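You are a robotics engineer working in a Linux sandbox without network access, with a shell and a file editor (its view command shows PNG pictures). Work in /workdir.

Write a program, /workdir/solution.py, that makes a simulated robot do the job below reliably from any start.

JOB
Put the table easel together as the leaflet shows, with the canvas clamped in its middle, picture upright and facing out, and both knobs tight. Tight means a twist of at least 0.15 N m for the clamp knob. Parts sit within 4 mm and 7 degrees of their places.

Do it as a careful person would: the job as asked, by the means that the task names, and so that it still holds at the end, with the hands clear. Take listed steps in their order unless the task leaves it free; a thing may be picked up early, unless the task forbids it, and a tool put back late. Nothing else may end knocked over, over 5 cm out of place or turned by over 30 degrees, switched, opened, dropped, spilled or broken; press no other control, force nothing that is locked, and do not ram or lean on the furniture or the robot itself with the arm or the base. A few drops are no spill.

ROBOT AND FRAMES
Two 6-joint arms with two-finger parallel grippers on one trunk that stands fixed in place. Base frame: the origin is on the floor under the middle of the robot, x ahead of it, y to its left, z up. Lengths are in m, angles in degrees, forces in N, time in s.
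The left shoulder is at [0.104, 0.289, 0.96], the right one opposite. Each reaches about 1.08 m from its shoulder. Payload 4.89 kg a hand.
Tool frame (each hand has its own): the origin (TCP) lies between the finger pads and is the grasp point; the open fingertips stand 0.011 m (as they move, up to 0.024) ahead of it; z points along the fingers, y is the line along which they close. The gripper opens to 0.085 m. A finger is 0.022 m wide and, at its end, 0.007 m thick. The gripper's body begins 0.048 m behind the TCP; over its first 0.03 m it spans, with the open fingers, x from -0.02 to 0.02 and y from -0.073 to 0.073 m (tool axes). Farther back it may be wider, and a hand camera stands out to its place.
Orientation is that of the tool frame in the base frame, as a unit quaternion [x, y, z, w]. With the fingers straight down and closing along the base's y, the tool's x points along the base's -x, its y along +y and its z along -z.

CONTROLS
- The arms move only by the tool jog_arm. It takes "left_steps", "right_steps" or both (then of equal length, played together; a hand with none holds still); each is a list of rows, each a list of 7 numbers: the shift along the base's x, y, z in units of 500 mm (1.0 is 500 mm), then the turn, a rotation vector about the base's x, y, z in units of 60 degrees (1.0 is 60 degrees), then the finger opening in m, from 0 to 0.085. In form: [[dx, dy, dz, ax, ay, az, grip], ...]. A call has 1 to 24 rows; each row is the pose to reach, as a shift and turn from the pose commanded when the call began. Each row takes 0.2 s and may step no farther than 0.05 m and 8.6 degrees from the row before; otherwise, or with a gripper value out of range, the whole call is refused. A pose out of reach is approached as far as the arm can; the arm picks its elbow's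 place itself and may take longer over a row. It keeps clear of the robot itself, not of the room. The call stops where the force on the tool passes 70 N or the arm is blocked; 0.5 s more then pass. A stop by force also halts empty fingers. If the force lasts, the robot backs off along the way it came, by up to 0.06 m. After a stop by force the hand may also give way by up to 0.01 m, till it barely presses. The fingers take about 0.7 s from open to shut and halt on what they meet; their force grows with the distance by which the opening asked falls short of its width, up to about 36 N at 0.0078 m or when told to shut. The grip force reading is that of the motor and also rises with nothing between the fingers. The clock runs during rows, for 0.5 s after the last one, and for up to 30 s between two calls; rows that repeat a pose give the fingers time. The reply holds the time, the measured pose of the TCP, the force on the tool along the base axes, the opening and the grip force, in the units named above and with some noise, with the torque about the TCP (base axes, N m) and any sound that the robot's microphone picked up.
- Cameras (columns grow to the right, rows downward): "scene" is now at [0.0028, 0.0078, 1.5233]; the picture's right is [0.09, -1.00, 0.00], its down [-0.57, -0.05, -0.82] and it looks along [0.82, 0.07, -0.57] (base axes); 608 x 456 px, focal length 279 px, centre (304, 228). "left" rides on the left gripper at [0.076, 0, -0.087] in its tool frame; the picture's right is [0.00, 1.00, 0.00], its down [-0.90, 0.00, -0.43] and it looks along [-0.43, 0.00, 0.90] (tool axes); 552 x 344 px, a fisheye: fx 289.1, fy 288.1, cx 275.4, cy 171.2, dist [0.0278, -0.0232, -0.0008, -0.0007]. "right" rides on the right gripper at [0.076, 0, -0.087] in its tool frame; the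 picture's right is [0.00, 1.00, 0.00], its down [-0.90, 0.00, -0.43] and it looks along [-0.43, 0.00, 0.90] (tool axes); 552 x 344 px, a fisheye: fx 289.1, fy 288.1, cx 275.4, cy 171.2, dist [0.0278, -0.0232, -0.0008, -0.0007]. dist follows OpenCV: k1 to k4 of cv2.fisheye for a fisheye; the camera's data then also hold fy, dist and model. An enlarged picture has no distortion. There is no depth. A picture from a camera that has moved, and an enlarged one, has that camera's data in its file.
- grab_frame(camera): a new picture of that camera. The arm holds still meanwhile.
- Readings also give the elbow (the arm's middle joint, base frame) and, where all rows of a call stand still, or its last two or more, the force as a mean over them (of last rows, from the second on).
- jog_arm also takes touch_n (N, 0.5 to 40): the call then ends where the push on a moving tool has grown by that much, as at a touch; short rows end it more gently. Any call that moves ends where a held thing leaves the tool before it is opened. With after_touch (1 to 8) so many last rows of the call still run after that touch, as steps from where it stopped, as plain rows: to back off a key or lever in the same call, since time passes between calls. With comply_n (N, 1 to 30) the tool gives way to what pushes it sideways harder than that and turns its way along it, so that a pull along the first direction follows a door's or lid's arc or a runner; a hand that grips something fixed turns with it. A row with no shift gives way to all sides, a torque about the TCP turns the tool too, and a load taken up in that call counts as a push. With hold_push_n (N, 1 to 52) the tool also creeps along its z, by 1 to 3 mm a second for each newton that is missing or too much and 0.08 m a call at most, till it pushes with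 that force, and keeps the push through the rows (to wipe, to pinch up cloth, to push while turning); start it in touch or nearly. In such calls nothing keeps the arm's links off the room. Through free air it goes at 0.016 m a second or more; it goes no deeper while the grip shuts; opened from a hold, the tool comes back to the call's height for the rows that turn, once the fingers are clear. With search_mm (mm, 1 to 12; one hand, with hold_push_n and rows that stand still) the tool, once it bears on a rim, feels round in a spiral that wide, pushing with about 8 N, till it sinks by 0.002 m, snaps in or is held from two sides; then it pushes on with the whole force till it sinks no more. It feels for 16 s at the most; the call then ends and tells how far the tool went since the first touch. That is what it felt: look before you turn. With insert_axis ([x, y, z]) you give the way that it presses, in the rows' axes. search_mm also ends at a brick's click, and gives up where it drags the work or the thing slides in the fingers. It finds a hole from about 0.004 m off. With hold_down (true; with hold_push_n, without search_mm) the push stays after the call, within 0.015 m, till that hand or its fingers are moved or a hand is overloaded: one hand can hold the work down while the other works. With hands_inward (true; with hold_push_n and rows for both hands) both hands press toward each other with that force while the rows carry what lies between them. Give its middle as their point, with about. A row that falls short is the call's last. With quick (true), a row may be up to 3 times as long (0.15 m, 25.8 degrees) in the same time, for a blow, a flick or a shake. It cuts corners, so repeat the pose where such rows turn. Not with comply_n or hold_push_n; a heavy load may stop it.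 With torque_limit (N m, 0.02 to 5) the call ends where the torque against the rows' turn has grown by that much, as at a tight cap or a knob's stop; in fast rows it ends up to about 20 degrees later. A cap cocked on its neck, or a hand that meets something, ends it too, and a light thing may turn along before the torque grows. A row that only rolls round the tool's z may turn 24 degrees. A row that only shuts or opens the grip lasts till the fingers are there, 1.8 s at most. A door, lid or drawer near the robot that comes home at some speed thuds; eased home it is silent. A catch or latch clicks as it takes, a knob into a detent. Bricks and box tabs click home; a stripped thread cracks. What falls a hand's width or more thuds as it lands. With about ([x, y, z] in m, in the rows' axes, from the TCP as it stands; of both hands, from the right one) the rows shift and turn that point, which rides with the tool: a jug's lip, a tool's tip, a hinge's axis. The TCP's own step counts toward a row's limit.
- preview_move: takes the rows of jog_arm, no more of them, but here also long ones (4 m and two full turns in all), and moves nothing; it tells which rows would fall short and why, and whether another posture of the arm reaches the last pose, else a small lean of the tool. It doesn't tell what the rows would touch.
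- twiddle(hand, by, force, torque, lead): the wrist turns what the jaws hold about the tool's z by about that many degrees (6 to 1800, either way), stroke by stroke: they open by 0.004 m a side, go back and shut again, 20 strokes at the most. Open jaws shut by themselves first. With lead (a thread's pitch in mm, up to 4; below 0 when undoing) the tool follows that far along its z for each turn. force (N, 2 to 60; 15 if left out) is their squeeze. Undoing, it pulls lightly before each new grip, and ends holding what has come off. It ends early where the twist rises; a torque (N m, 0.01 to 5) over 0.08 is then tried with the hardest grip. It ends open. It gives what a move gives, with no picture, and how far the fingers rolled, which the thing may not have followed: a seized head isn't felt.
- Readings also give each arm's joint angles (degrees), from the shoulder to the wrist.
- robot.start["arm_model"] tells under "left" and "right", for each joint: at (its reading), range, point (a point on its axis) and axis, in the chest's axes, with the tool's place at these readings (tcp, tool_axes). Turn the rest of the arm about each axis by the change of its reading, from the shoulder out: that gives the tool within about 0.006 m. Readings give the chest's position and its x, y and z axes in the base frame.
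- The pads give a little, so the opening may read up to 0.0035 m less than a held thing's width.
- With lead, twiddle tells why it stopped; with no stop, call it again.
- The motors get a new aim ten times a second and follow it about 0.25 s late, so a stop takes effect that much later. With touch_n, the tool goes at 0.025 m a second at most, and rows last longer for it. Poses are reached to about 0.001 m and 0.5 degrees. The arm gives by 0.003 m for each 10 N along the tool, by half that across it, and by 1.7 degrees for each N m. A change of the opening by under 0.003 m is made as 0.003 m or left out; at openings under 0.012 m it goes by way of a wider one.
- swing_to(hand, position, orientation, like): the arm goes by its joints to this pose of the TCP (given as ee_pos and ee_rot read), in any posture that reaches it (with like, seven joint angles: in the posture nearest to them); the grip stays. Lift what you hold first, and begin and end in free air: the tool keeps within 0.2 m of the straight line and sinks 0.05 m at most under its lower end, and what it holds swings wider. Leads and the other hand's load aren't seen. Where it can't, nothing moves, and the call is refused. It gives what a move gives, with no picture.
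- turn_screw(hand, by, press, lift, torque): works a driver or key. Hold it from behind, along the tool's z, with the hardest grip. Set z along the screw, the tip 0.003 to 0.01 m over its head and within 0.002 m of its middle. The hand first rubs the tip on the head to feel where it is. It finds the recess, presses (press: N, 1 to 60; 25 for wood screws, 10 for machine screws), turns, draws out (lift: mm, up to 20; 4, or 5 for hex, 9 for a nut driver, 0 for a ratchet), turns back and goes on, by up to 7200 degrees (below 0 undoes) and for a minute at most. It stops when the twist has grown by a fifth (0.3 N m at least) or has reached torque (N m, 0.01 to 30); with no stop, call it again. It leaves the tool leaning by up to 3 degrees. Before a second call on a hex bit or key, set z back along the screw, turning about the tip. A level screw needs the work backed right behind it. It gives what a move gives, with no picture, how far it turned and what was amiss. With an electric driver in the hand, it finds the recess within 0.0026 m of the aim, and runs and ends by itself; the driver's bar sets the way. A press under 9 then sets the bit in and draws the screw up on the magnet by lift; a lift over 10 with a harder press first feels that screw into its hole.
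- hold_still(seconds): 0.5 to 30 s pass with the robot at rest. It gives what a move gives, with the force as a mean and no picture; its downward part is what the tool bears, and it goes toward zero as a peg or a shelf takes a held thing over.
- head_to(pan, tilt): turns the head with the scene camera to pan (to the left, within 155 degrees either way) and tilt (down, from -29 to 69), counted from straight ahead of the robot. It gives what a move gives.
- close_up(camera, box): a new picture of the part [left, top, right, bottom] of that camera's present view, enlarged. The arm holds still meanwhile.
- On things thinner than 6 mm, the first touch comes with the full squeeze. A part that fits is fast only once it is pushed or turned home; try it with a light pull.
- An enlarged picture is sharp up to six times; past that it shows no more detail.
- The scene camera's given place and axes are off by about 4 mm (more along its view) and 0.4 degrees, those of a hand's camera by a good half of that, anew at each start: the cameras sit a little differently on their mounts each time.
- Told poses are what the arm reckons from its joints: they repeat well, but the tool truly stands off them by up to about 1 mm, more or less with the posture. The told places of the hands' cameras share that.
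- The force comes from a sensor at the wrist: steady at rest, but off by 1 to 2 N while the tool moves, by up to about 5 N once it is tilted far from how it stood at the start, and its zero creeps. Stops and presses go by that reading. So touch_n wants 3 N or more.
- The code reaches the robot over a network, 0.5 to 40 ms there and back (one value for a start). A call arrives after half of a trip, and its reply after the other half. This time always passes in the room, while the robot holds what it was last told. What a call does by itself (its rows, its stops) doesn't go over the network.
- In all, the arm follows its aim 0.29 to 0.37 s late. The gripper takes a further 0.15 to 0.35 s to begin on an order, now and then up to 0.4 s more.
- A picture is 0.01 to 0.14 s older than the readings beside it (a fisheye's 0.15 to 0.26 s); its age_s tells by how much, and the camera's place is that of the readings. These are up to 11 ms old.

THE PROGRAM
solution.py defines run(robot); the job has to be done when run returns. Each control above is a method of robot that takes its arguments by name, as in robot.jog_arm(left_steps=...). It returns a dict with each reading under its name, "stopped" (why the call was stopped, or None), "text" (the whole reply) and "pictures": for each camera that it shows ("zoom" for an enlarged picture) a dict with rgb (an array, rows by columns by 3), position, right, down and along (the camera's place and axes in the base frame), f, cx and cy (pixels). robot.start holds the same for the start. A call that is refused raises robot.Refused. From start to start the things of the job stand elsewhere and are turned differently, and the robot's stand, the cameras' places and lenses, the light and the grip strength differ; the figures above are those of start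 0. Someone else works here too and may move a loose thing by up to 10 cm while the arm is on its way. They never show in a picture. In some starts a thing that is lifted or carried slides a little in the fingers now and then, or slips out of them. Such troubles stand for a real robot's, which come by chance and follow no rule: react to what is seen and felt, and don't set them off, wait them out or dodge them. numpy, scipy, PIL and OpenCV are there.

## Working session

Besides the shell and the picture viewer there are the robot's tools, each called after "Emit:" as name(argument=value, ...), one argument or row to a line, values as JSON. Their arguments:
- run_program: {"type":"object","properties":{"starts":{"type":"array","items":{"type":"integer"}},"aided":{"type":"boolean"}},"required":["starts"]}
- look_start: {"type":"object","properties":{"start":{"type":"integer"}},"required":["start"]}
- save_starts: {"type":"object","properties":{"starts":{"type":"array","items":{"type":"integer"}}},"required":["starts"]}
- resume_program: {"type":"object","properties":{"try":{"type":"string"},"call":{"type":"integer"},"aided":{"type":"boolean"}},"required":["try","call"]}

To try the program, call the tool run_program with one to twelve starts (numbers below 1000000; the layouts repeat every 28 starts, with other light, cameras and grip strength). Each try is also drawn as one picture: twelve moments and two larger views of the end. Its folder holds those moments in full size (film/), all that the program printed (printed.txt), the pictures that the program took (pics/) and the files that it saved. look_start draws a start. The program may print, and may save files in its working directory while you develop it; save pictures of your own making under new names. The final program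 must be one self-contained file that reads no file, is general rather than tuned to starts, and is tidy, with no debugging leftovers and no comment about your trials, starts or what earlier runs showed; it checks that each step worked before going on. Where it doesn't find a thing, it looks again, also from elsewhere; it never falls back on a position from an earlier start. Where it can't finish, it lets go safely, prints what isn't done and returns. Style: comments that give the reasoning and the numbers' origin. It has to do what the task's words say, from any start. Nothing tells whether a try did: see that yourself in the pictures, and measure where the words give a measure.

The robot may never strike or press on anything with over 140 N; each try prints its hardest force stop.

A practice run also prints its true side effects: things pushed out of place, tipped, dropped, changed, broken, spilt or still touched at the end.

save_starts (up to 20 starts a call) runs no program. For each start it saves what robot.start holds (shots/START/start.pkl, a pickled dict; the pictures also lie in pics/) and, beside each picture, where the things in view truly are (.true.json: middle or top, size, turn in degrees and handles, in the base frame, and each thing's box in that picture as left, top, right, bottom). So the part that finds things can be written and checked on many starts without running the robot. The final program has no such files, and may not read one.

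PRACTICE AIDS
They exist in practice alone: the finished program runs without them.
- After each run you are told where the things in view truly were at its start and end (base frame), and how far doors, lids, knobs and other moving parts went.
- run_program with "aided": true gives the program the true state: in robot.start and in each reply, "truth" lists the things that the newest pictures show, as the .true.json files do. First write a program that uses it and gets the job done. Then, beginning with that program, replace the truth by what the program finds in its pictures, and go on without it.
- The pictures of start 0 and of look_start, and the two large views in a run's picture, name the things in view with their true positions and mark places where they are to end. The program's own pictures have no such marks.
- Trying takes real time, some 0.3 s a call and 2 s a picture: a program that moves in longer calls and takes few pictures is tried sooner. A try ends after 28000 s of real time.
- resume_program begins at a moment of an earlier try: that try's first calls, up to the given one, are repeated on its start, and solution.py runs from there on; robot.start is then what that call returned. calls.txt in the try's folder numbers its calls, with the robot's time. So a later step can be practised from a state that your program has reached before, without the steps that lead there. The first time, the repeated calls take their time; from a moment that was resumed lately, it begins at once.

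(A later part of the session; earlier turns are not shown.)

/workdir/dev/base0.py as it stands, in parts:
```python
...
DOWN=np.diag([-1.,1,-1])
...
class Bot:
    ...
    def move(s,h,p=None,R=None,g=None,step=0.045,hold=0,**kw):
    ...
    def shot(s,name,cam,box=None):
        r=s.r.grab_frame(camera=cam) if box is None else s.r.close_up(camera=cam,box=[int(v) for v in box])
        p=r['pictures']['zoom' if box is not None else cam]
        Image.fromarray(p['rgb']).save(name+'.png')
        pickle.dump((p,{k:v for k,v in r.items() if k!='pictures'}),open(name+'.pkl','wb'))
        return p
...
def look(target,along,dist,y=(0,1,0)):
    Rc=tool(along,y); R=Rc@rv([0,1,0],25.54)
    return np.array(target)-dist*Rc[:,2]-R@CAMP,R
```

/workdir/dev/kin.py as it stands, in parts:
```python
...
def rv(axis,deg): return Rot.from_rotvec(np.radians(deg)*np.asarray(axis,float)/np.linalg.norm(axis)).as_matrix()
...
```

Emit:
run_program(
  starts=[0],
  aided=true,
)

```text
start 0: the program ran to its end; ended at 25 s after 26 calls; force stops 0; side effects: none; picture: runs/004_start0/film.png
truly, at the start (base frame, m): easel upright middle [0.785, 0.406, 0.757], turned -90.0 degrees; ledge peg middle [0.665, 0.251, 0.768], turned -90.0 degrees; easel upright middle [0.785, 0.346, 0.757], turned -90.0 degrees; ledge peg middle [0.665, 0.151, 0.768], turned -90.0 degrees; easel ledge middle [0.755, 0.477, 0.753], turned 0.0 degrees; painted canvas middle [0.895, -0.079, 0.807], turned -90.0 degrees; canvas clamp middle [0.754, -0.134, 0.753], turned -106.0 degrees; easel top rail middle [0.755, 0.566, 0.748], turned 0.0 degrees; rinsing cup middle [0.737, 0.008, 0.763], turned -155.0 degrees; clamp knob middle [0.637, -0.103, 0.75], turned 14.0 degrees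; manikin hand middle [0.755, -0.284, 0.764], turned -90.0 degrees
truly, at the end (base frame, m): easel upright middle [0.785, 0.406, 0.757], turned -90.0 degrees; ledge peg middle [0.665, 0.251, 0.768], turned -90.0 degrees; easel upright middle [0.785, 0.346, 0.757], turned -90.0 degrees; ledge peg middle [0.665, 0.151, 0.768], turned -90.0 degrees; easel ledge middle [0.755, 0.477, 0.753], turned 0.0 degrees; painted canvas middle [0.895, -0.079, 0.807], turned -90.0 degrees; canvas clamp middle [0.754, -0.134, 0.753], turned -106.0 degrees; easel top rail middle [0.755, 0.566, 0.748], turned 0.0 degrees; rinsing cup middle [0.737, 0.008, 0.763], turned -155.0 degrees; clamp knob middle [0.637, -0.103, 0.75], turned 14.0 degrees; easel base middle [0.822, 0.201, 0.776], turned -90.0 degrees; easel parts board middle [0.785, 0.201, 0.75], turned -90.0 degrees; manikin hand middle [0.755, -0.284, 0.764], turned -90.0 degrees; manikin hips middle [0.855, -0.274, 0.777], turned -90.0 degrees; manikin forearm middle [0.755, -0.349, 0.77], turned -90.0 degrees; manikin thigh middle [0.855, -0.351, 0.788], turned -90.0 degrees
right err mm [-0.7  0.3  0. ] deg 0.38 F [-0.1, 0.7, 0.0]  t 1.7
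rail [0.765 0.531 0.963] [-17.72931374  44.71493186  51.00755469  76.76614406  95.92921125
 -16.73856646]
left err mm [-0.3 -0.1  0.1] deg 0.15 F [-0.2, 0.3, -0.2]  t 3.8
time: 3.8
left_ee_pos: [0.7648, 0.5309, 0.9629]
left_ee_rot: [0.0, 0.985, -0.001, -0.173]
left_force: [-0.2, 0.3, -0.2]
left_ft_torque: [-0.03, -0.04, 0.01]
left_grip_width: 0.0851
left_grasp_force: 0.0
left_joint angles: [-17.8, 44.7, 0.0, 51.0, 76.6, 95.9, -16.8]
left_elbow: [0.347, 0.5049, 1.2619]
right_ee_pos: [0.5499, -0.3003, 1.1004]
right_ee_rot: [0.001, 1.0, 0.001, 0.001]
right_force: [0.3, 0.2, 0.0]
right_ft_torque: [-0.01, 0.03, -0.02]
right_grip_width: 0.0851
right_grasp_force: 0.0
right_joint angles: [-1.7, -0.5, 0.0, 96.8, 96.4, 89.9, -1.6]
right_elbow: [0.056, -0.413, 1.385]
left joints allow a turn about the tool's z of: [150.0, -190.0]
chest position: [0.0001, -0.0001, 0.9599]
chest axes: [[1.0, -0.0002, 0.0], [0.0002, 1.0, 0.0001], [0.0, -0.0001, 1.0]]
head pan, tilt: [5.0, 34.9]
upr [0.791 0.376 1.013] [-6.37303391 48.55317512 36.66753027 65.50436585 92.15792057 -5.99799671]
left err mm [ 0.2  0.4 -0.3] deg 0.37 F [0.8, 1.0, 0.1]  t 5.8
base [0.832 0.201 0.993] None
left err mm [-8.7 32.2  3.2] deg 0.21 F [1.0, 1.1, -0.3]  t 8.2
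basef [0.694 0.201 0.924] [  8.95844981  23.00172212 107.05418851 155.58159875  93.88613489
   8.07787118]
left err mm [0.2 0.5 0.7] deg 0.49 F [-0.3, -1.2, -0.3]  t 10.9
pegs [0.588 0.201 0.855] [ 11.76834466  23.19735903 129.59391781 185.7296949   96.46286744
   9.85588262]
left err mm [-0.4 -0.2  0.3] deg 0.22 F [-0.5, -1.5, 0.1]  t 12.7
left err mm [ 0.2 -0.5 -0.8] deg 0.26 F [-0.1, -0.2, -0.1]  t 15.4
clamp [ 0.768 -0.134  0.923] [10.72149921 54.0801882  39.61907325 74.1896677  86.38182851 10.0992711 ]
right err mm [-0.5 -0.2  0. ] deg 0.12 F [-0.2, 0.3, 0.7]  t 18.6
behind [ 0.903 -0.079  0.999] None
right err mm [-77.8 -32.1 -42.9] deg 5.98 F [-0.1, -0.2, 0.3]  t 20.4
baseside [0.768 0.035 0.918] [ 16.07718531  42.65758132  77.52504006 144.02538137  63.60200197
 -58.0893941 ]
right err mm [-0.3  0.7 -1.1] deg 0.28 F [0.4, 0.9, -1.9]  t 24.9
```

```bash
cd /workdir/dev; cat > mont.py <<'EOF'
import sys
from PIL import Image, ImageDraw
def mont(files,out,cols=2,scale=1.0):
    ims=[Image.open(f).convert('RGB') for f in files]
    ims=[im.resize((int(im.width*scale),int(im.height*scale)),Image.LANCZOS) if scale!=1 else im for im in ims]
    w=max(i.width for i in ims);h=max(i.height for i in ims)
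    W=Image.new('RGB',(w*cols,h*((len(ims)+cols-1)//cols)))
    for k,(im,f) in enumerate(zip(ims,files)):
        ImageDraw.Draw(im).text((3,3),'/'.join(f.split('/')[-2:])[:-4],fill=(255,255,0))
        W.paste(im,((k%cols)*w,(k//cols)*h))
    W.save(out)
if __name__=='__main__':
    mont(sys.argv[3:],'/workdir/pics/m.png',int(sys.argv[1]),float(sys.argv[2]))
EOF
R=../runs/004_start0; python3 mont.py 2 1 $R/{rail,upr,base,basef,pegs,clamp,behind,baseside}.png
```

```text
(no output)
```

View /workdir/pics/m.png

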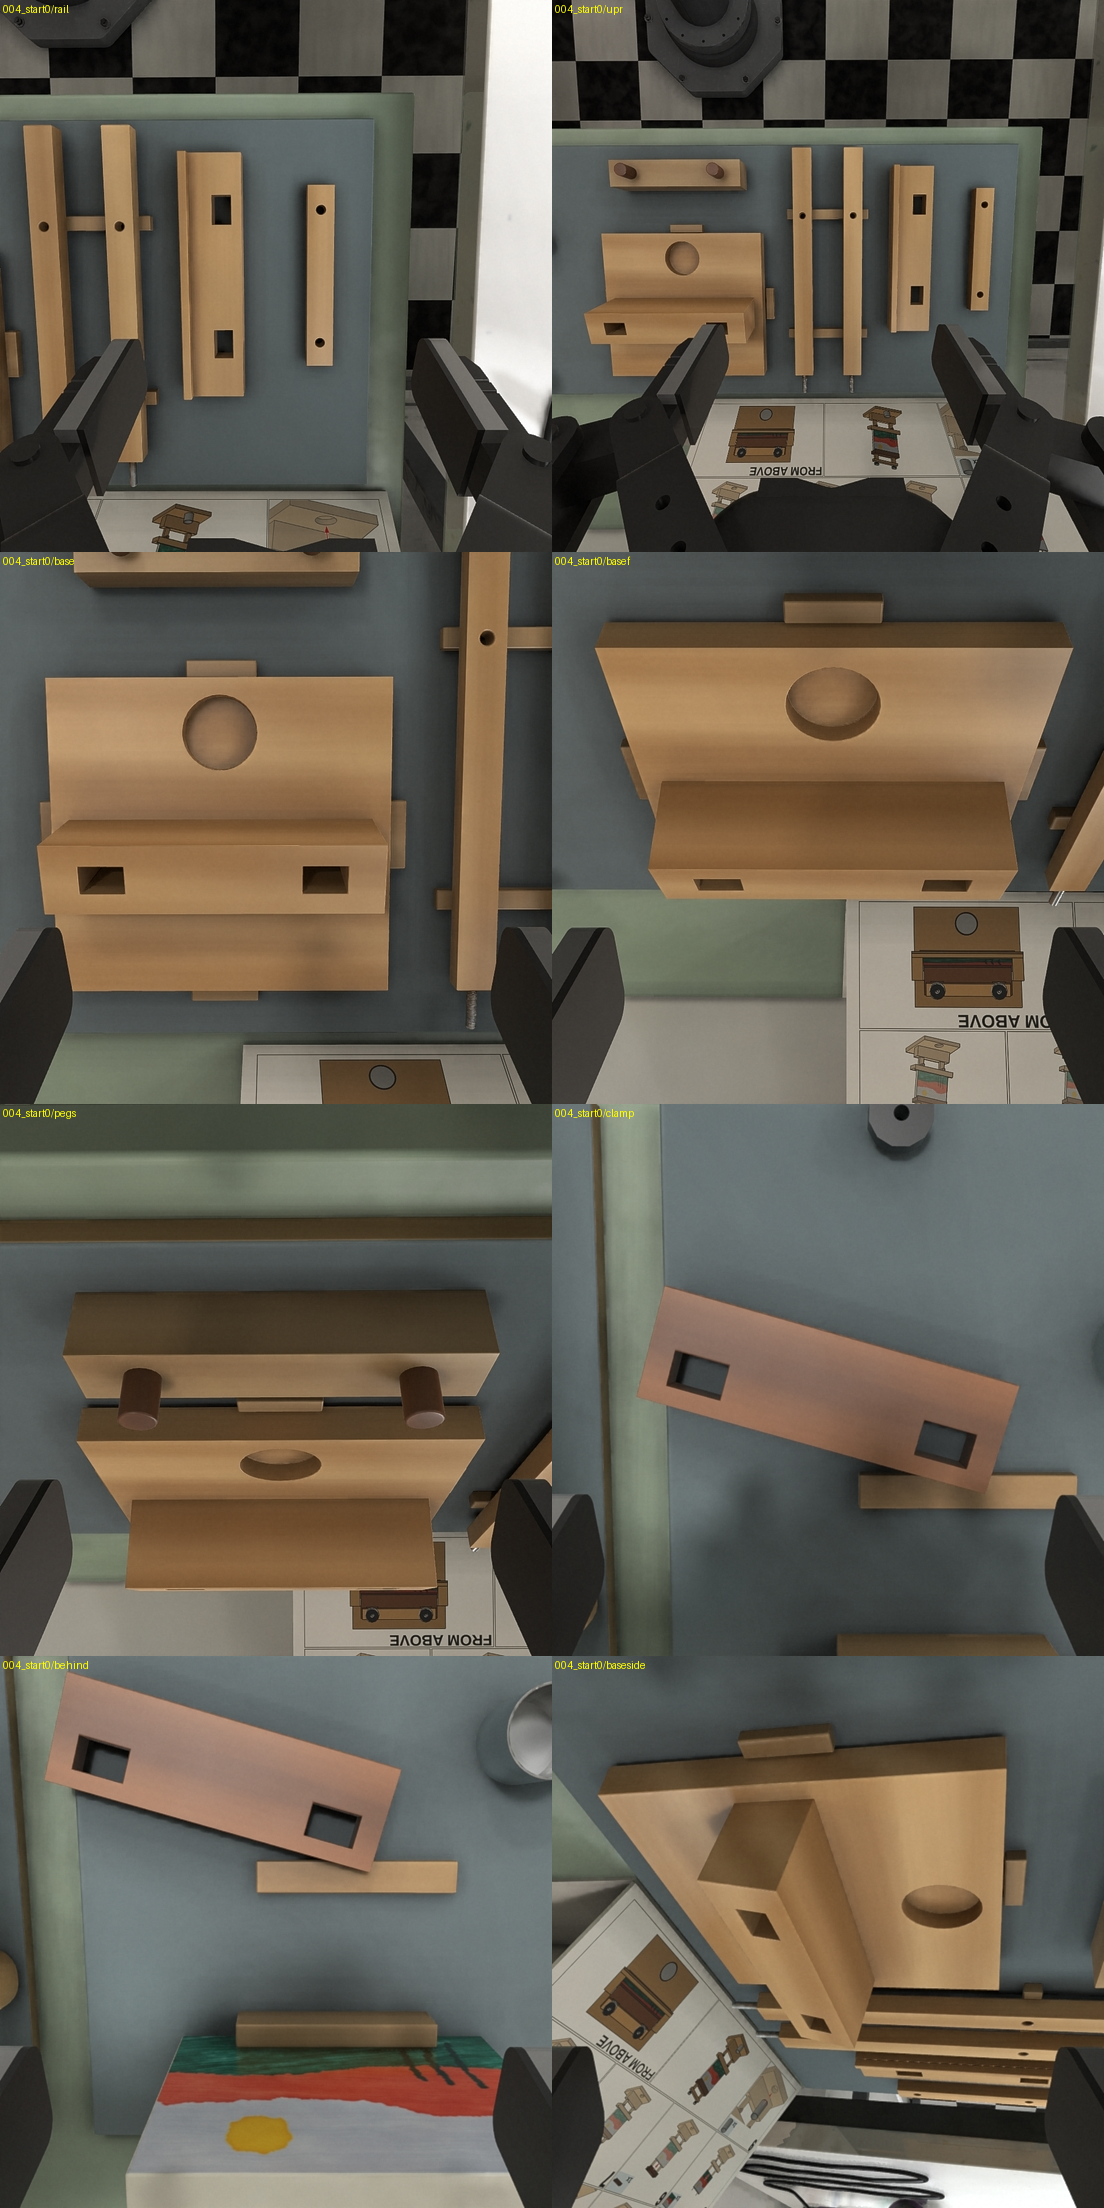

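```bash
cd /workdir/dev; cat > tri.py <<'EOF'
import pickle,numpy as np
np.set_printoptions(suppress=True,precision=1,linewidth=150)
def load(f): return pickle.load(open(f+'.pkl','rb'))[0]
def ray(p,u,v):
    d=np.array(p['along'])+np.array(p['right'])*(u-p['cx'])/p['f']+np.array(p['down'])*(v-p['cy'])/p['f']
    return np.array(p['position']),d/np.linalg.norm(d)
def onz(p,u,v,z):
    o,d=ray(p,u,v); return o+d*(z-o[2])/d[2]
def tri(*obs):
    A=np.zeros((3,3));b=np.zeros(3)
    for p,u,v in obs:
        o,d=ray(p,u,v);M=np.eye(3)-np.outer(d,d);A+=M;b+=M@o
    return np.linalg.solve(A,b)
EOF
python3 - <<'EOF'
import sys; sys.path.insert(0,'/workdir/dev')
from tri import *
R='/workdir/runs/004_start0/'
P={n:load(R+n) for n in 'rail upr base basef pegs clamp behind baseside'.split()}
o=np.array([0.785,0.201,0.742])
print({k:v for k,v in P['base'].items() if k!='rgb'})
def T(name,*obs): print(name,(tri(*[(P[n],u,v) for n,u,v in obs])-o)*1000)
def Zp(name,n,u,v,z): print(name,(onz(P[n],u,v,o[2]+z/1000)-o)*1000)
T('plate front -y',('base',45,126),('basef',43,95),('baseside',453,122))
T('plate front +y',('base',393,125),('basef',521,96),('baseside',448,331))
T('plate back -y',('base',54,439),('baseside',47,138))
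T('block top front -y',('base',38,294),('basef',96,317),('baseside',222,239))
T('block top front +y',('base',390,294),('basef',466,317),('baseside',304,394))
T('block top back -y',('base',45,362),('basef',115,346),('baseside',145,223))
T('block foot front -y',('base',70,269),('basef',110,230),('baseside',263,143))
T('sock -y a',('base',78,315),('basef',142,327))
T('sock -y b',('base',124,342),('basef',191,339))
T('sock +y a',('base',303,315),('basef',371,328))
T('sock +y b',('base',349,342),('basef',413,339))
T('cup',('base',220,181),('basef',281,153),('baseside',390,251))
T('upr hole',('rail',44,227),('upr',251,216),('base',487,86))
Zp('upr end','base',457,438,22);Zp('upr end','base',497,438,22);Zp('stud','base',471,476,15)
Zp('upr foot','rail',24,125,22);Zp('upr foot','rail',54,125,22)
for a in [(186,153),(241,153),(244,395),(192,398),(211,195),(231,225),(214,330),(233,358)]: Zp('ledge','rail',*a,15)
for a in [(177,151),(185,151),(184,399)]: Zp('ledge lip','rail',*a,23)
for a in [(308,185),(335,185),(332,365),(321,210),(320,342)]: Zp('rail','rail',*a,12)
for a in [(665,182),(1019,282),(986,390),(637,290),(680,245),(730,261),(723,296),(670,281),(924,316),(977,331),(966,364),(914,349)]: Zp('clamp','clamp',a[0]-552,a[1],23)
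T('batten',('clamp',860-552,371),('behind',257,206));T('batten',('clamp',860-552,404),('behind',258,236));T('batten',('clamp',1076-552,371),('behind',457,207))
T('peg',('upr',69,170),('pegs',137,313));T('peg',('upr',161,169),('pegs',425,313))
T('holder',('upr',57,160),('pegs',63,251));T('holder',('upr',188,159),('pegs',499,250));Zp('holder','upr',59,187,24)
Zp('board','rail',375,119,0);Zp('board','rail',366,485,0);Zp('table','rail',414,93,-12)
for a in [(236,372),(437,372),(236,391)]: Zp('rack','behind',*a,20)
Zp('rack foot','behind',238,357,0)
EOF
```

```text
{'position': array([0.8, 0.2, 1.1]), 'right': array([0., 1., 0.]), 'down': array([ 1. , -0. ,  0.1]), 'along': array([ 0.1,  0. , -1. ]), 'f': 614.7, 'cx': 274.1, 'cy': 276.2, 'age_s': 0.218}
plate front -y [-51.8 -90.3  24. ]
plate front +y [-52.2  96.9  23.4]
plate back -y [125.8 -93.1  22.7]
block top front -y [ 35.3 -80.7  70. ]
block top front +y [33.7 87.6 71.7]
block top back -y [ 70.9 -81.3  62.4]
block foot front -y [ 27.  -81.   21.5]
sock -y a [ 45.4 -62.7  66.1]
sock -y b [ 59.2 -41.2  63.9]
sock +y a [45.6 46.2 66. ]
sock +y b [59.7 69.  63.1]
cup [-22.1   3.2  22.6]
upr hole [-71.2 148.5  20.6]
upr end [124.  137.7  22. ]
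upr end [124.  160.6  22. ]
stud [149.7 148.8  15. ]
upr foot [-147.9  139.1   22. ]
upr foot [-147.8  162.    22. ]
ledge [-128.3  260.9   15. ]
ledge [-128.3  304.2   15. ]
ledge [ 69.3 304.8  15. ]
ledge [ 71.8 261.1  15. ]
ledge [-95.7 280.   15. ]
ledge [-72.  295.6  15. ]
ledge [ 13.8 280.6  15. ]
ledge [ 37.5 295.9  15. ]
ledge lip [-128.1  255.8   23. ]
ledge lip [-128.1  261.9   23. ]
ledge lip [ 69.3 256.3  23. ]
rail [-103.8  357.4   12. ]
rail [-103.8  379.1   12. ]
rail [ 44.6 378.6  12. ]
rail [-84.  368.1  12. ]
rail [ 24.8 368.3  12. ]
clamp [ -72.2 -403.9   23. ]
clamp [ -29.1 -250.7   23. ]
clamp [  19.1 -263.9   23. ]
clamp [ -25.5 -417.3   23. ]
clamp [ -45.2 -398.1   23. ]
clamp [ -38.2 -376.5   23. ]
clamp [ -22.9 -379.8   23. ]
clamp [ -29.5 -402.8   23. ]
clamp [ -14.1 -291.9   23. ]
clamp [  -7.4 -268.5   23. ]
clamp [   7.4 -273.    23. ]
clamp [   0.6 -296.1   23. ]
batten [  12.7 -319.2   14.7]
batten [  27.3 -319.    16.8]
batten [  13.4 -219.6   11.7]
peg [-118.   -48.    43.1]
peg [-118.7   52.6   44.1]
holder [-133.1  -72.    26.8]
holder [-133.6   77.3   27.7]
holder [-103.7  -73.3   24. ]
board [-158.4  412.9    0. ]
board [159.6 412.5   0. ]
table [-183.1  448.3  -12. ]
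rack [  96.4 -330.2   20. ]
rack [  96.6 -227.7   20. ]
rack [ 106.6 -330.3   20. ]
rack foot [  95.  -330.2    0. ]
```

```bash
cd /workdir/dev; cat > e2.py <<'EOF'
def run(robot):
    b=Bot(robot)
    o=np.array([0.785,0.201,0.742])
    B=lambda *a: o+np.array(a)/1000
    def view(h,name,t,al,d,y=(0,1,0),box=(156,66,396,246)):
        p,R=look(t,al,d,y)
        b.move(h,p,R); b.shot(name,h,box)
    b.move('right',[0.55,-0.3,1.1],DOWN)
    # peg
    b.move('left',B(-120,50,120),DOWN,g=0.04)
    b.move('left',B(-120,50,52),DOWN,step=0.02); b.move('left',g=0.0); print(b.last['left_grip_width'],b.last['left_grasp_force'])
    b.move('left',B(-120,50,85),step=0.004)
    b.shot('peg_own','left',(176,86,376,286))
    b.move('left',[0.6,0.1,0.95],DOWN)
    view('right','grip_y',[0.6,0.1,1.0],(0,1,-0.15),0.3,y=(-1,0,0),box=(116,11,436,331))
    view('right','peg_y',[0.6,0.1,0.93],(0,1,-0.15),0.2,y=(-1,0,0),box=(226,121,326,221))
    b.move('left',[0.6,0.1,0.95],rv(Z,90)@DOWN)
    b.shot('peg_x','right',(226,121,326,221))
    view('right','grip_x',[0.6,0.1,1.0],(0,1,-0.15),0.3,y=(-1,0,0),box=(116,11,436,331))
    b.move('left',B(-120,50,85),DOWN); b.move('left',B(-120,50,53),step=0.004,touch_n=5); b.move('left',g=0.04); b.move('left',B(-120,50,150))
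    b.move('left',[0.6,0.1,0.95],rv(Z,90)@DOWN,g=0.085)
    b.shot('grip_xo','right',(116,11,436,331))
    b.move('left',[0.6,0.35,1.0],DOWN)
    # knob
    b.move('right',[0.637,-0.103,0.9],DOWN,g=0.05)
    b.shot('knob_top','right',(226,91,326,191))
    b.move('right',[0.637,-0.103,0.769],step=0.02); b.move('right',g=0); print(b.last['right_grip_width'],b.last['right_grasp_force'])
    b.move('right',[0.62,-0.05,0.95]); b.shot('knob_own','right',(176,86,376,286))
    view('left','knob_y',[0.62,-0.05,0.93],(0,-1,0.1),0.2,y=(1,0,0),box=(226,121,326,221))
    b.move('right',R=rv(Z,90)@DOWN); b.shot('knob_x','left',(226,121,326,221))
    b.move('right',[0.637,-0.103,0.8],DOWN); b.move('right',[0.637,-0.103,0.7695],step=0.01); b.move('right',g=0.05); b.move('right',[0.637,-0.103,0.9],g=0.085)
    # clamp
    Rc=rv(Z,74)@DOWN
    b.move('right',[0.754,-0.134,0.85],Rc); b.move('right',[0.754,-0.134,0.768],step=0.02); b.move('right',g=0); print(b.last['right_grip_width'],b.last['right_grasp_force'])
    b.move('right',[0.62,-0.08,0.95],rv(Z,0)@DOWN,hold=3)
    b.shot('clamp_a','left',(156,66,396,246))
    b.move('right',[0.62,-0.1,0.95],rv(Z,70)@DOWN); b.shot('clamp_b','left',(156,66,396,246))
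    b.move('right',[0.754,-0.134,0.85],Rc); b.move('right',[0.754,-0.134,0.7685],step=0.02); b.move('right',g=0.085);b.move('right',[0.7,-0.134,0.95],DOWN)
    view('right','canvas',B(110,-280,50),(1,0.3,-0.7),0.33,box=(156,56,396,256))
    view('right','canvas2',B(110,-280,50),(0.5,1,-0.9),0.33,y=(-1,0.5,0),box=(156,56,396,256))
    b.move('right',[0.55,-0.3,1.1],DOWN)
    view('left','ledge2',B(-30,300,10),(0.6,-0.5,-1),0.3,y=(0.7,0.7,0))
    view('left','base2',B(37,0,40),(0.4,-1,-0.8),0.32,y=(1,0.4,0))
EOF
sed '/^if __name__/,$d' kin.py | cat - base0.py e2.py > ../solution.py
```

```text
(no output)
```

Emit:
run_program(
  starts=[0],
  aided=true,
)

```text
start 0: the program ran to its end; ended at 91 s after 56 calls; force stops 1, the hardest at 70 N; side effects: none; picture: runs/005_start0/film.png
truly, at the start (base frame, m): easel upright middle [0.785, 0.406, 0.757], turned -90.0 degrees; ledge peg middle [0.665, 0.251, 0.768], turned -90.0 degrees; easel upright middle [0.785, 0.346, 0.757], turned -90.0 degrees; ledge peg middle [0.665, 0.151, 0.768], turned -90.0 degrees; easel ledge middle [0.755, 0.477, 0.753], turned 0.0 degrees; painted canvas middle [0.895, -0.079, 0.807], turned -90.0 degrees; canvas clamp middle [0.754, -0.134, 0.753], turned -106.0 degrees; easel top rail middle [0.755, 0.566, 0.748], turned 0.0 degrees; rinsing cup middle [0.737, 0.008, 0.763], turned -155.0 degrees; clamp knob middle [0.637, -0.103, 0.75], turned 14.0 degrees; manikin hand middle [0.755, -0.284, 0.764], turned -90.0 degrees
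truly, at the end (base frame, m): easel upright middle [0.785, 0.406, 0.757], turned -90.0 degrees; ledge peg middle [0.665, 0.251, 0.768], turned -90.0 degrees; easel upright middle [0.785, 0.346, 0.757], turned -90.0 degrees; ledge peg middle [0.665, 0.151, 0.768], turned -90.0 degrees; easel ledge middle [0.755, 0.477, 0.753], turned 0.0 degrees; painted canvas middle [0.895, -0.079, 0.807], turned -90.0 degrees; canvas clamp middle [0.719, -0.122, 0.75], turned -121.0 degrees; easel top rail middle [0.755, 0.566, 0.748], turned 0.0 degrees; rinsing cup middle [0.737, 0.008, 0.763], turned -155.0 degrees; clamp knob middle [0.646, -0.147, 0.75], turned 22.0 degrees; clamp knob middle [0.966, -0.073, 0.738], turned 163.0 degrees; easel base middle [0.822, 0.201, 0.776], turned -90.0 degrees; easel parts board middle [0.785, 0.201, 0.75], turned -90.0 degrees; easel leaflet middle [1.052, 0.421, 0.863], turned -90.0 degrees; manikin waist middle [0.673, -0.379, 0.751], turned -90.0 degrees; manikin hand middle [0.755, -0.284, 0.764], turned -90.0 degrees
 deg 0.38 F [0.0, 1.0, -1.9]  t 14.8
right err mm [-0.2 -0.1  0.3] deg 0.48 F [-0.7, 1.0, -2.0]  t 16.3
left err mm [ 0.3 -0.2  0. ] deg 0.51 F [0.3, 0.0, -0.1]  t 19.9
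right err mm [ 0.2  0.2 -0.2] deg 0.25 F [-0.4, 1.5, -2.2]  t 21.4
left err mm [-0.6  0.2 -0.6] deg 0.58 F [0.2, -0.3, -0.3]  t 24.8
left err mm [0.1 0.  0.2] deg 0.11 F [0.3, -0.2, 0.0]  t 27.1
left err mm [0.1 0.  0. ] deg 0.46 F [0.1, -0.4, 0.3]  t 28.6
left err mm [-0.8  0.2  0.1] deg 0.0 F [0.0, -0.6, -0.1]  t 29.8
left err mm [ 1.3 -0.4  0.4] deg 0.46 F [0.1, 0.1, -0.7]  t 32.9
left err mm [-0.8  0.  -0.7] deg 0.47 F [0.2, -0.1, -0.5]  t 36.2
right err mm [-0.5 -0.2  0.5] deg 0.28 F [0.5, -0.3, -0.1]  t 39.5
right err mm [-0.1 -1.3  8.5] deg 1.11 F [-6.8, -4.3, 21.7]  t 42.0
right err mm [1.1 0.6 4.9] deg 0.76 F [-2.2, 3.5, 7.4] stopped in row 1 (right hand): the force on the tool passed its limit at 70 N (the readings are from after the stop); the commanded pose is now the measured one t 43.2
0.0115 0.1
right err mm [-0.1 -1.4 -2.5] deg 0.57 F [0.0, 0.4, -0.5]  t 44.7
left err mm [ 0.2 -0.2  0. ] deg 0.21 F [-0.4, -0.7, -0.1]  t 48.6
right err mm [0.  0.  0.7] deg 0.18 F [0.4, -0.2, 0.3]  t 52.0
right err mm [ 0.5  0.1 -0.1] deg 0.38 F [0.5, 0.5, 0.4]  t 55.4
right err mm [0.  2.  5.7] deg 0.11 F [-2.7, 4.5, 13.5]  t 57.1
right err mm [-0.1 -0.1 -0.1] deg 0.0 F [-0.3, -0.4, 0.0]  t 59.0
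right err mm [-0.8 -1.7 -5.3] deg 0.16 F [0.3, 0.2, -0.5]  t 60.2
right err mm [ 0.8 -0.2 -0.5] deg 0.16 F [-0.2, 0.4, 0.3]  t 62.9
right err mm [-0.3 -0.7 -0.6] deg 0.11 F [0.3, 0.0, 0.1]  t 64.5
right err mm [-0.1  0.5  0.3] deg 0.11 F [-0.1, 0.3, 0.6]  t 67.1
0.0491 34.9
right err mm [ 73.6 -29.7 -99.7] deg 40.39 F [-0.4, 0.7, -0.8] stopped in row 5 (right hand): the held thing left the tool; the commanded pose is now the measured one t 68.6
right err mm [ 0.   0.3 -0.3] deg 0.17 F [0.1, 0.2, 0.3]  t 70.4
right err mm [-0.1 -0.6  0.2] deg 0.11 F [-0.2, 0.0, 0.2]  t 72.2
right err mm [ 0.4 -0.2 14.4] deg 0.48 F [-8.8, -3.3, 29.6]  t 73.9
right err mm [ 0.7 -0.2 -0.3] deg 0.27 F [-0.1, 0.8, 0.4]  t 76.4
right err mm [ -1.    0.7 -13.9] deg 0.54 F [-0.2, 0.5, -0.2]  t 79.1
right err mm [-0.3 -0.1  0.4] deg 0.54 F [-0.7, 1.0, -0.6]  t 80.8
right err mm [-0.   0.4 -0.3] deg 0.48 F [-0.3, 1.0, -0.7]  t 83.1
right err mm [ 0.2  0.1 -0.7] deg 0.51 F [0.7, -0.2, -0.9]  t 86.0
left err mm [-0.2 -0.1 -0.5] deg 0.45 F [-0.7, -1.6, 0.0]  t 89.1
left err mm [ 0.1 -0.3  0.3] deg 0.61 F [-0.9, -0.9, -0.3]  t 91.4
```

```bash
cd /workdir/dev; R=$(ls -d ../runs/*/ | tail -1); python3 mont.py 3 0.9 $R{grip_y,grip_x,grip_xo,peg_own,peg_x,knob_top,knob_own,knob_x,clamp_a,clamp_b,canvas,canvas2}.png
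```

```text
Traceback (most recent call last):
  File "/workdir/dev/mont.py", line 13, in <module>
    mont(sys.argv[3:],'/workdir/pics/m.png',int(sys.argv[1]),float(sys.argv[2]))
    ~~~~^^^^^^^^^^^^^^^^^^^^^^^^^^^^^^^^^^^^^^^^^^^^^^^^^^^^^^^^^^^^^^^^^^^^^^^^
  File "/workdir/dev/mont.py", line 4, in mont
    ims=[Image.open(f).convert('RGB') for f in files]
         ~~~~~~~~~~^^^
    fp = builtins.open(filename, "rb")
FileNotFoundError: [Errno 2] No such file or directory: '.png'
```

View /workdir/pics/m.png

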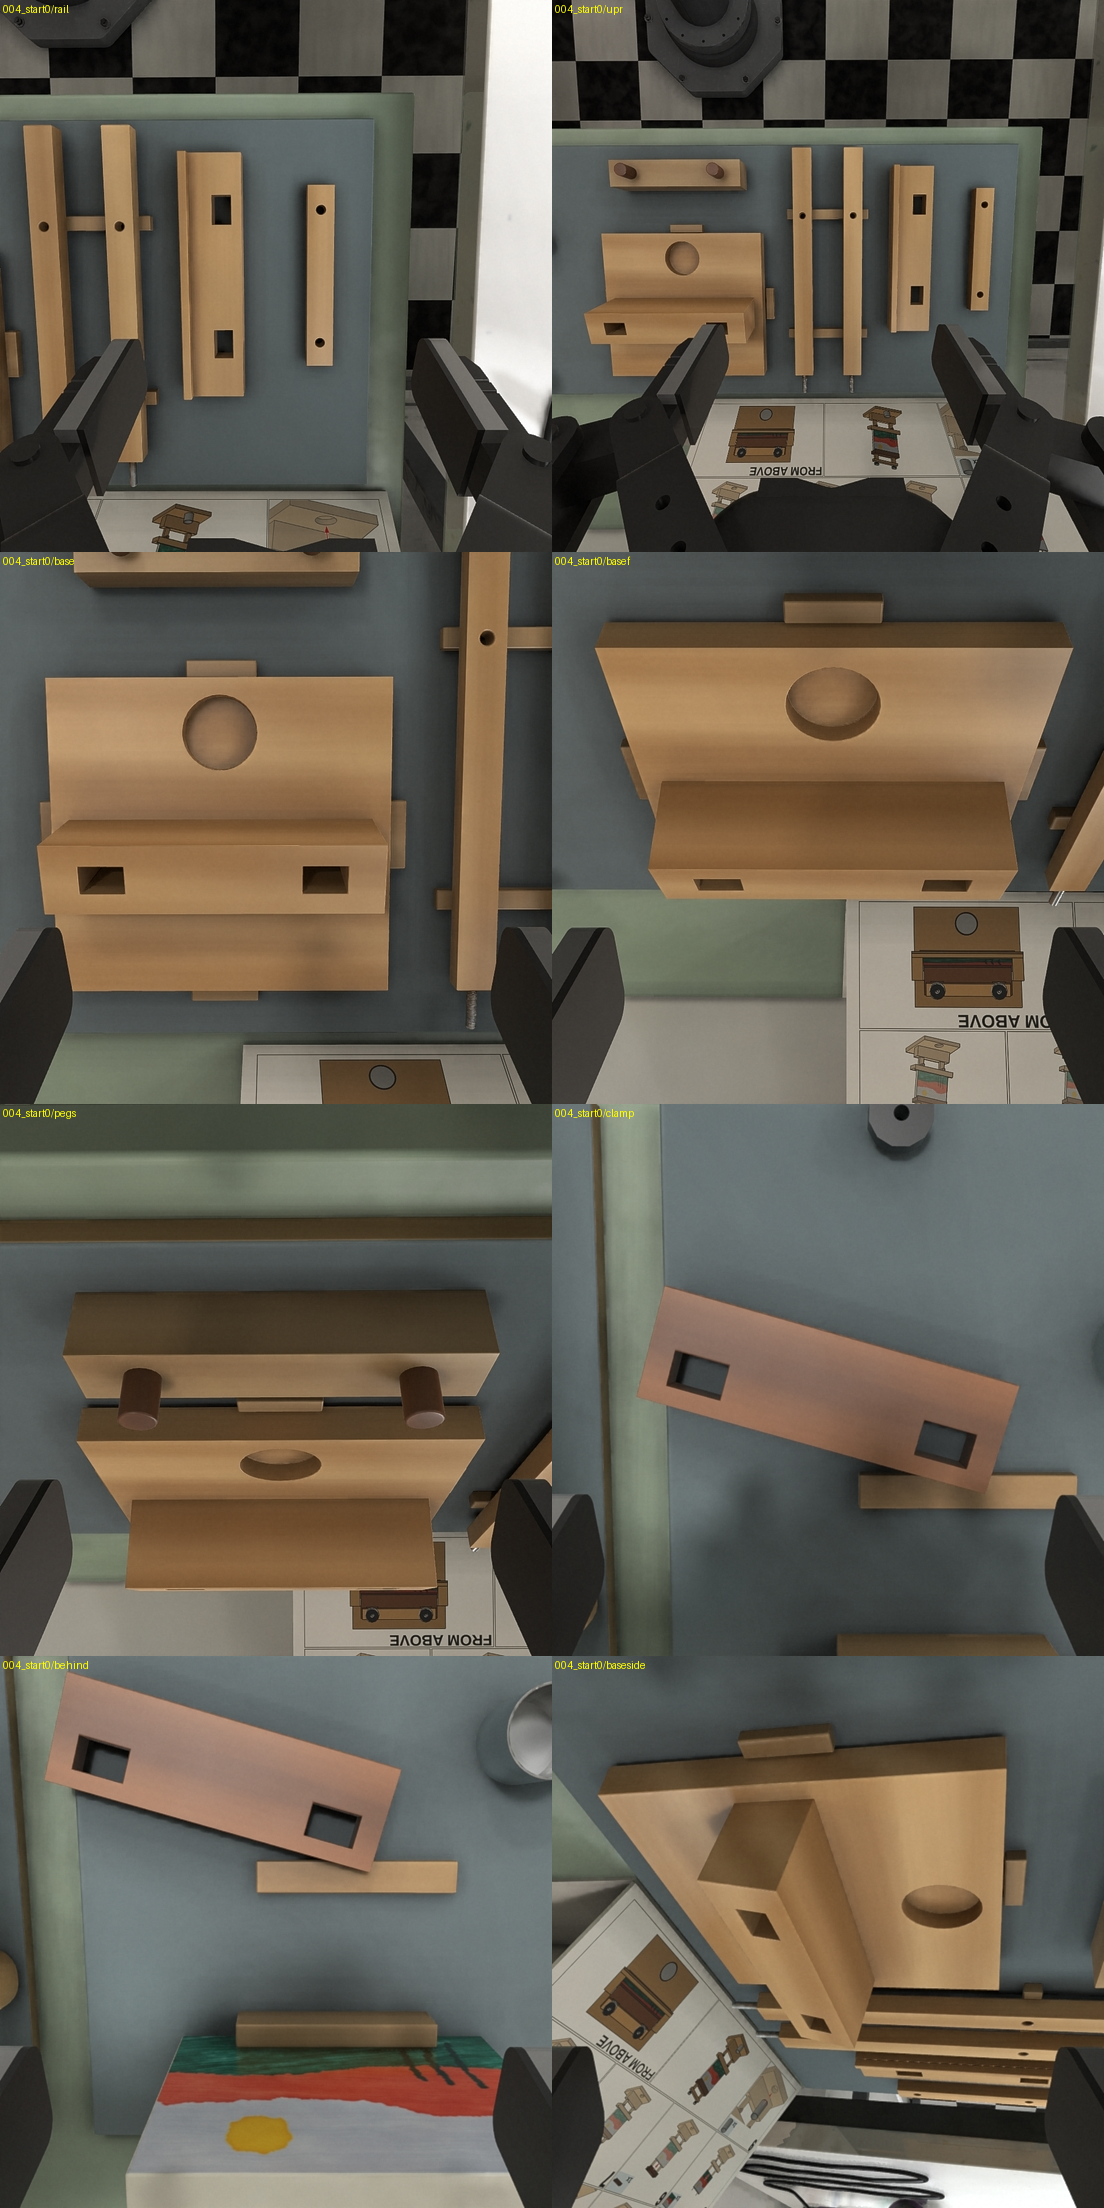

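```bash
cd /workdir/dev; R=../runs/005_start0; head -12 $R/printed.txt; python3 mont.py 3 0.9 $R/{grip_y,grip_x,grip_xo,peg_own,peg_x,knob_top,knob_own,canvas,canvas2}.png
```

```text
right err mm [-0.2 -0.1  0. ] deg 0.38 F [-0.3, 0.5, -0.2]  t 1.7
left err mm [-0.2 -0.3 -0.2] deg 0.28 F [0.2, -0.4, -0.3]  t 4.0
left err mm [0.1 0.2 0.2] deg 0.11 F [0.2, -0.7, 0.1]  t 5.5
left err mm [ 0.   0.  -0.1] deg 0.0 F [-0.3, -0.6, -0.1]  t 6.9
0.014 35.6
left err mm [-0.2 -0.1  0. ] deg 0.0 F [-0.4, -0.2, -1.0]  t 9.4
left err mm [0.1 0.2 0.3] deg 0.11 F [0.1, -0.5, -0.2]  t 11.5
right err mm [0.5 0.1 0.3] deg 0.38 F [0.0, 1.0, -1.9]  t 14.8
right err mm [-0.2 -0.1  0.3] deg 0.48 F [-0.7, 1.0, -2.0]  t 16.3
left err mm [ 0.3 -0.2  0. ] deg 0.51 F [0.3, 0.0, -0.1]  t 19.9
right err mm [ 0.2  0.2 -0.2] deg 0.25 F [-0.4, 1.5, -2.2]  t 21.4
left err mm [-0.6  0.2 -0.6] deg 0.58 F [0.2, -0.3, -0.3]  t 24.8
```

View /workdir/pics/m.png

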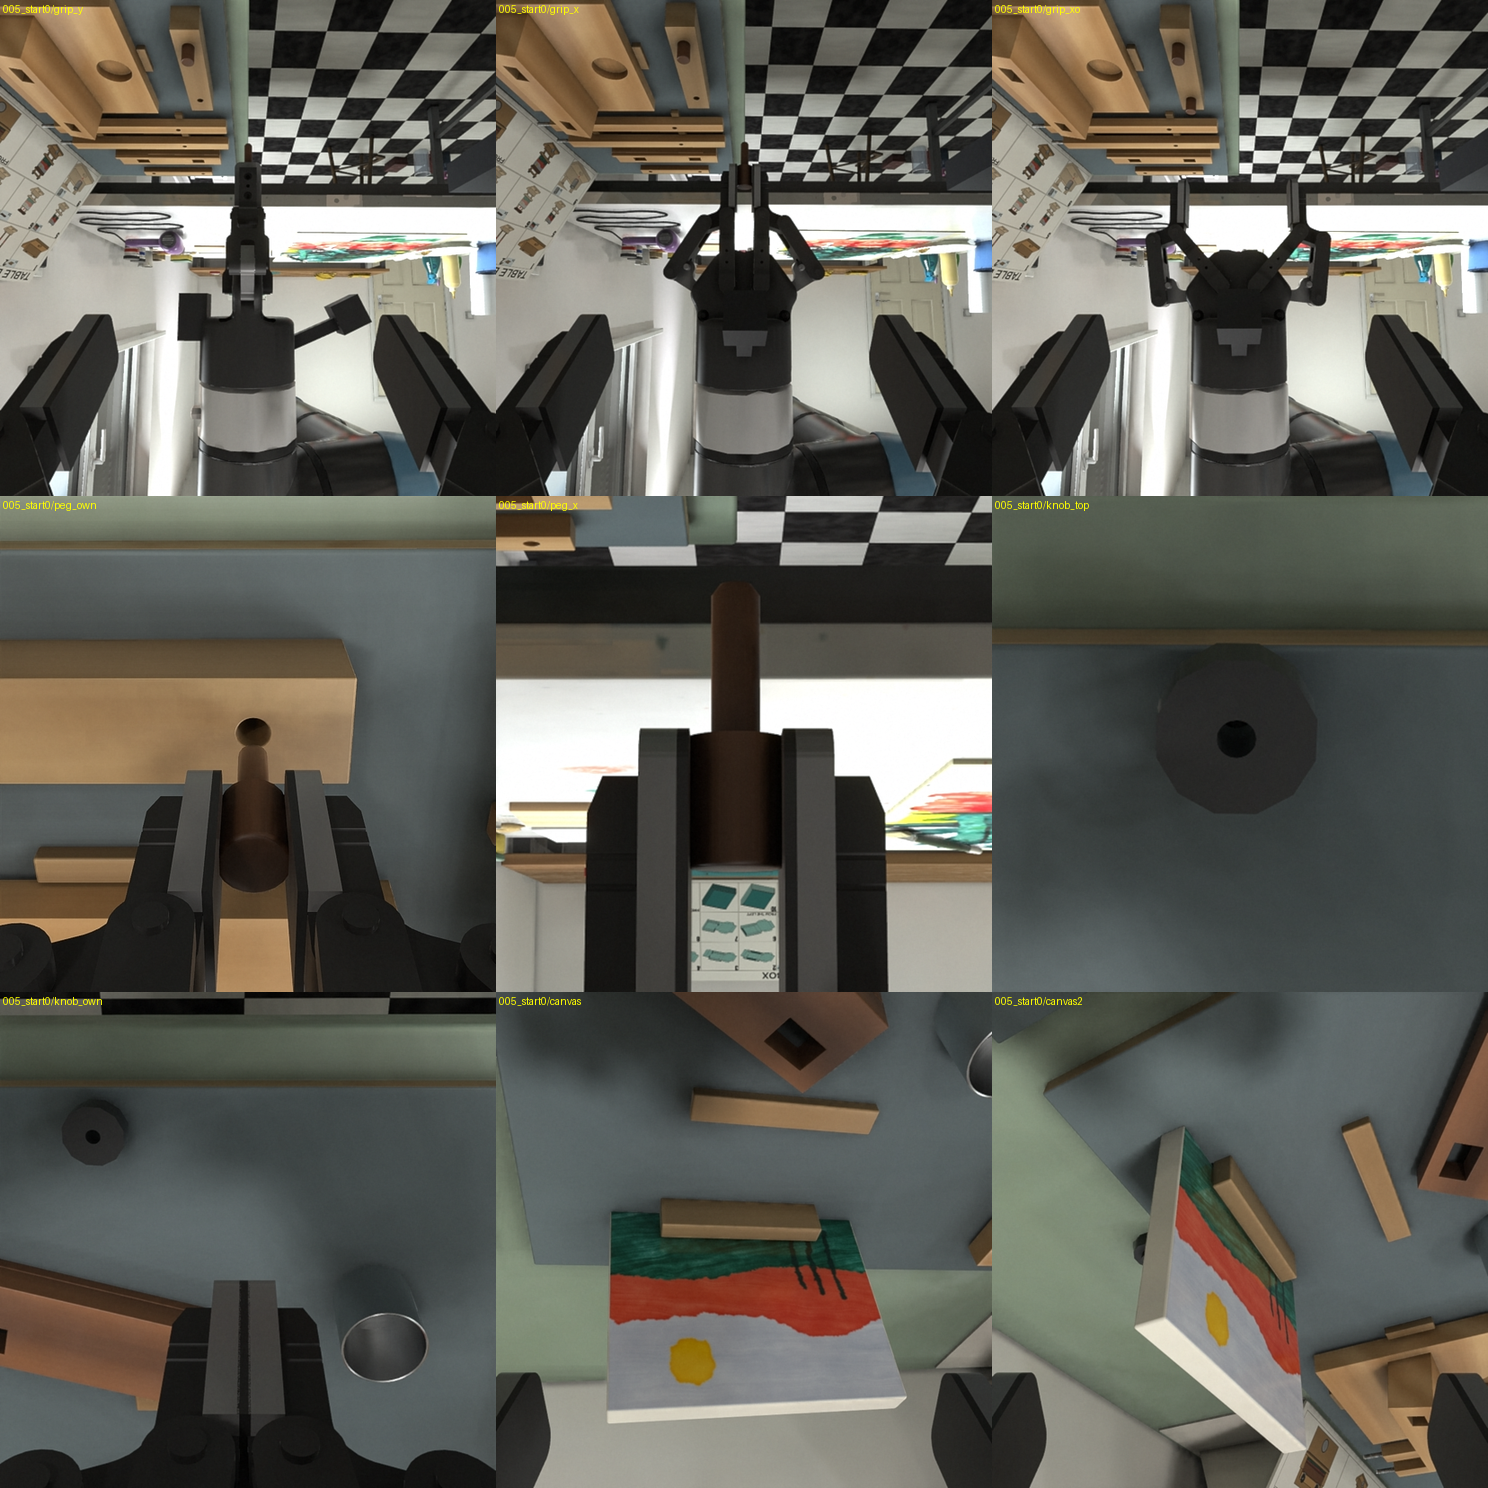

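```bash
cd /workdir/dev; python3 - <<'EOF'
from tri import *
from scipy.spatial.transform import Rotation as Rot
R='/workdir/runs/005_start0/'
def T(name,pts,off,axis):
    p,r=pickle.load(open(R+name+'.pkl','rb'))
    t=np.array(r['left_ee_pos']);M=Rot.from_quat(r['left_ee_rot']).as_matrix()
    out=[]
    for u,v in pts:
        o,d=ray(p,(u-off[0])/0.9,(v-off[1])/0.9); o=M.T@(o-t); d=M.T@d
        q=o-d*o[axis]/d[axis]; out.append(tuple(int(x) for x in (np.delete(q,axis)*1000).round()))
    print(name,out)
T('grip_y',[(237,163),(260,163),(231,210),(266,210),(226,255),(270,255),(224,315),(272,315),(203,325),(293,325),(179,294),(179,338),(362,294),(372,320),(324,311),(335,336),(199,450),(297,450)],(0,0),1)
T('grip_x',[(729,165),(760,165),(722,175),(767,175),(708,217),(781,217),(664,272),(825,272),(690,300),(797,300),(695,380),(792,380)],(496,0),0)
T('grip_xo',[(1178,181),(1190,181),(1288,181),(1300,181),(1170,192),(1307,192),(1147,235),(1331,235),(1152,303),(1326,303),(1238,250)],(992,0),0)
T('peg_x',[(722,583),(750,583),(711,597),(760,597),(691,733),(783,733),(691,865),(640,729),(834,729),(602,777),(587,810),(885,810)],(496,496),0)
EOF
tail -32 ../runs/005_start0/calls.txt | cut -c1-150 | head -24
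```

```text
25 42.0 s jog_arm
26 43.2 s jog_arm
27 44.7 s jog_arm
28 44.7 s close_up
29 48.6 s jog_arm
30 48.6 s close_up
31 52.0 s jog_arm
32 52.0 s close_up
33 55.4 s jog_arm
34 57.1 s jog_arm
35 59.0 s jog_arm
36 60.2 s jog_arm
37 62.9 s jog_arm
38 64.5 s jog_arm
39 67.1 s jog_arm
40 68.6 s jog_arm
41 68.6 s close_up
42 70.4 s jog_arm
43 70.4 s close_up
44 72.2 s jog_arm
45 73.9 s jog_arm
46 76.4 s jog_arm
47 79.1 s jog_arm
48 80.8 s jog_armTraceback (most recent call last):
  File "<stdin>", line 12, in <module>
  File "<stdin>", line 6, in T
KeyError: 'left_ee_pos'
```

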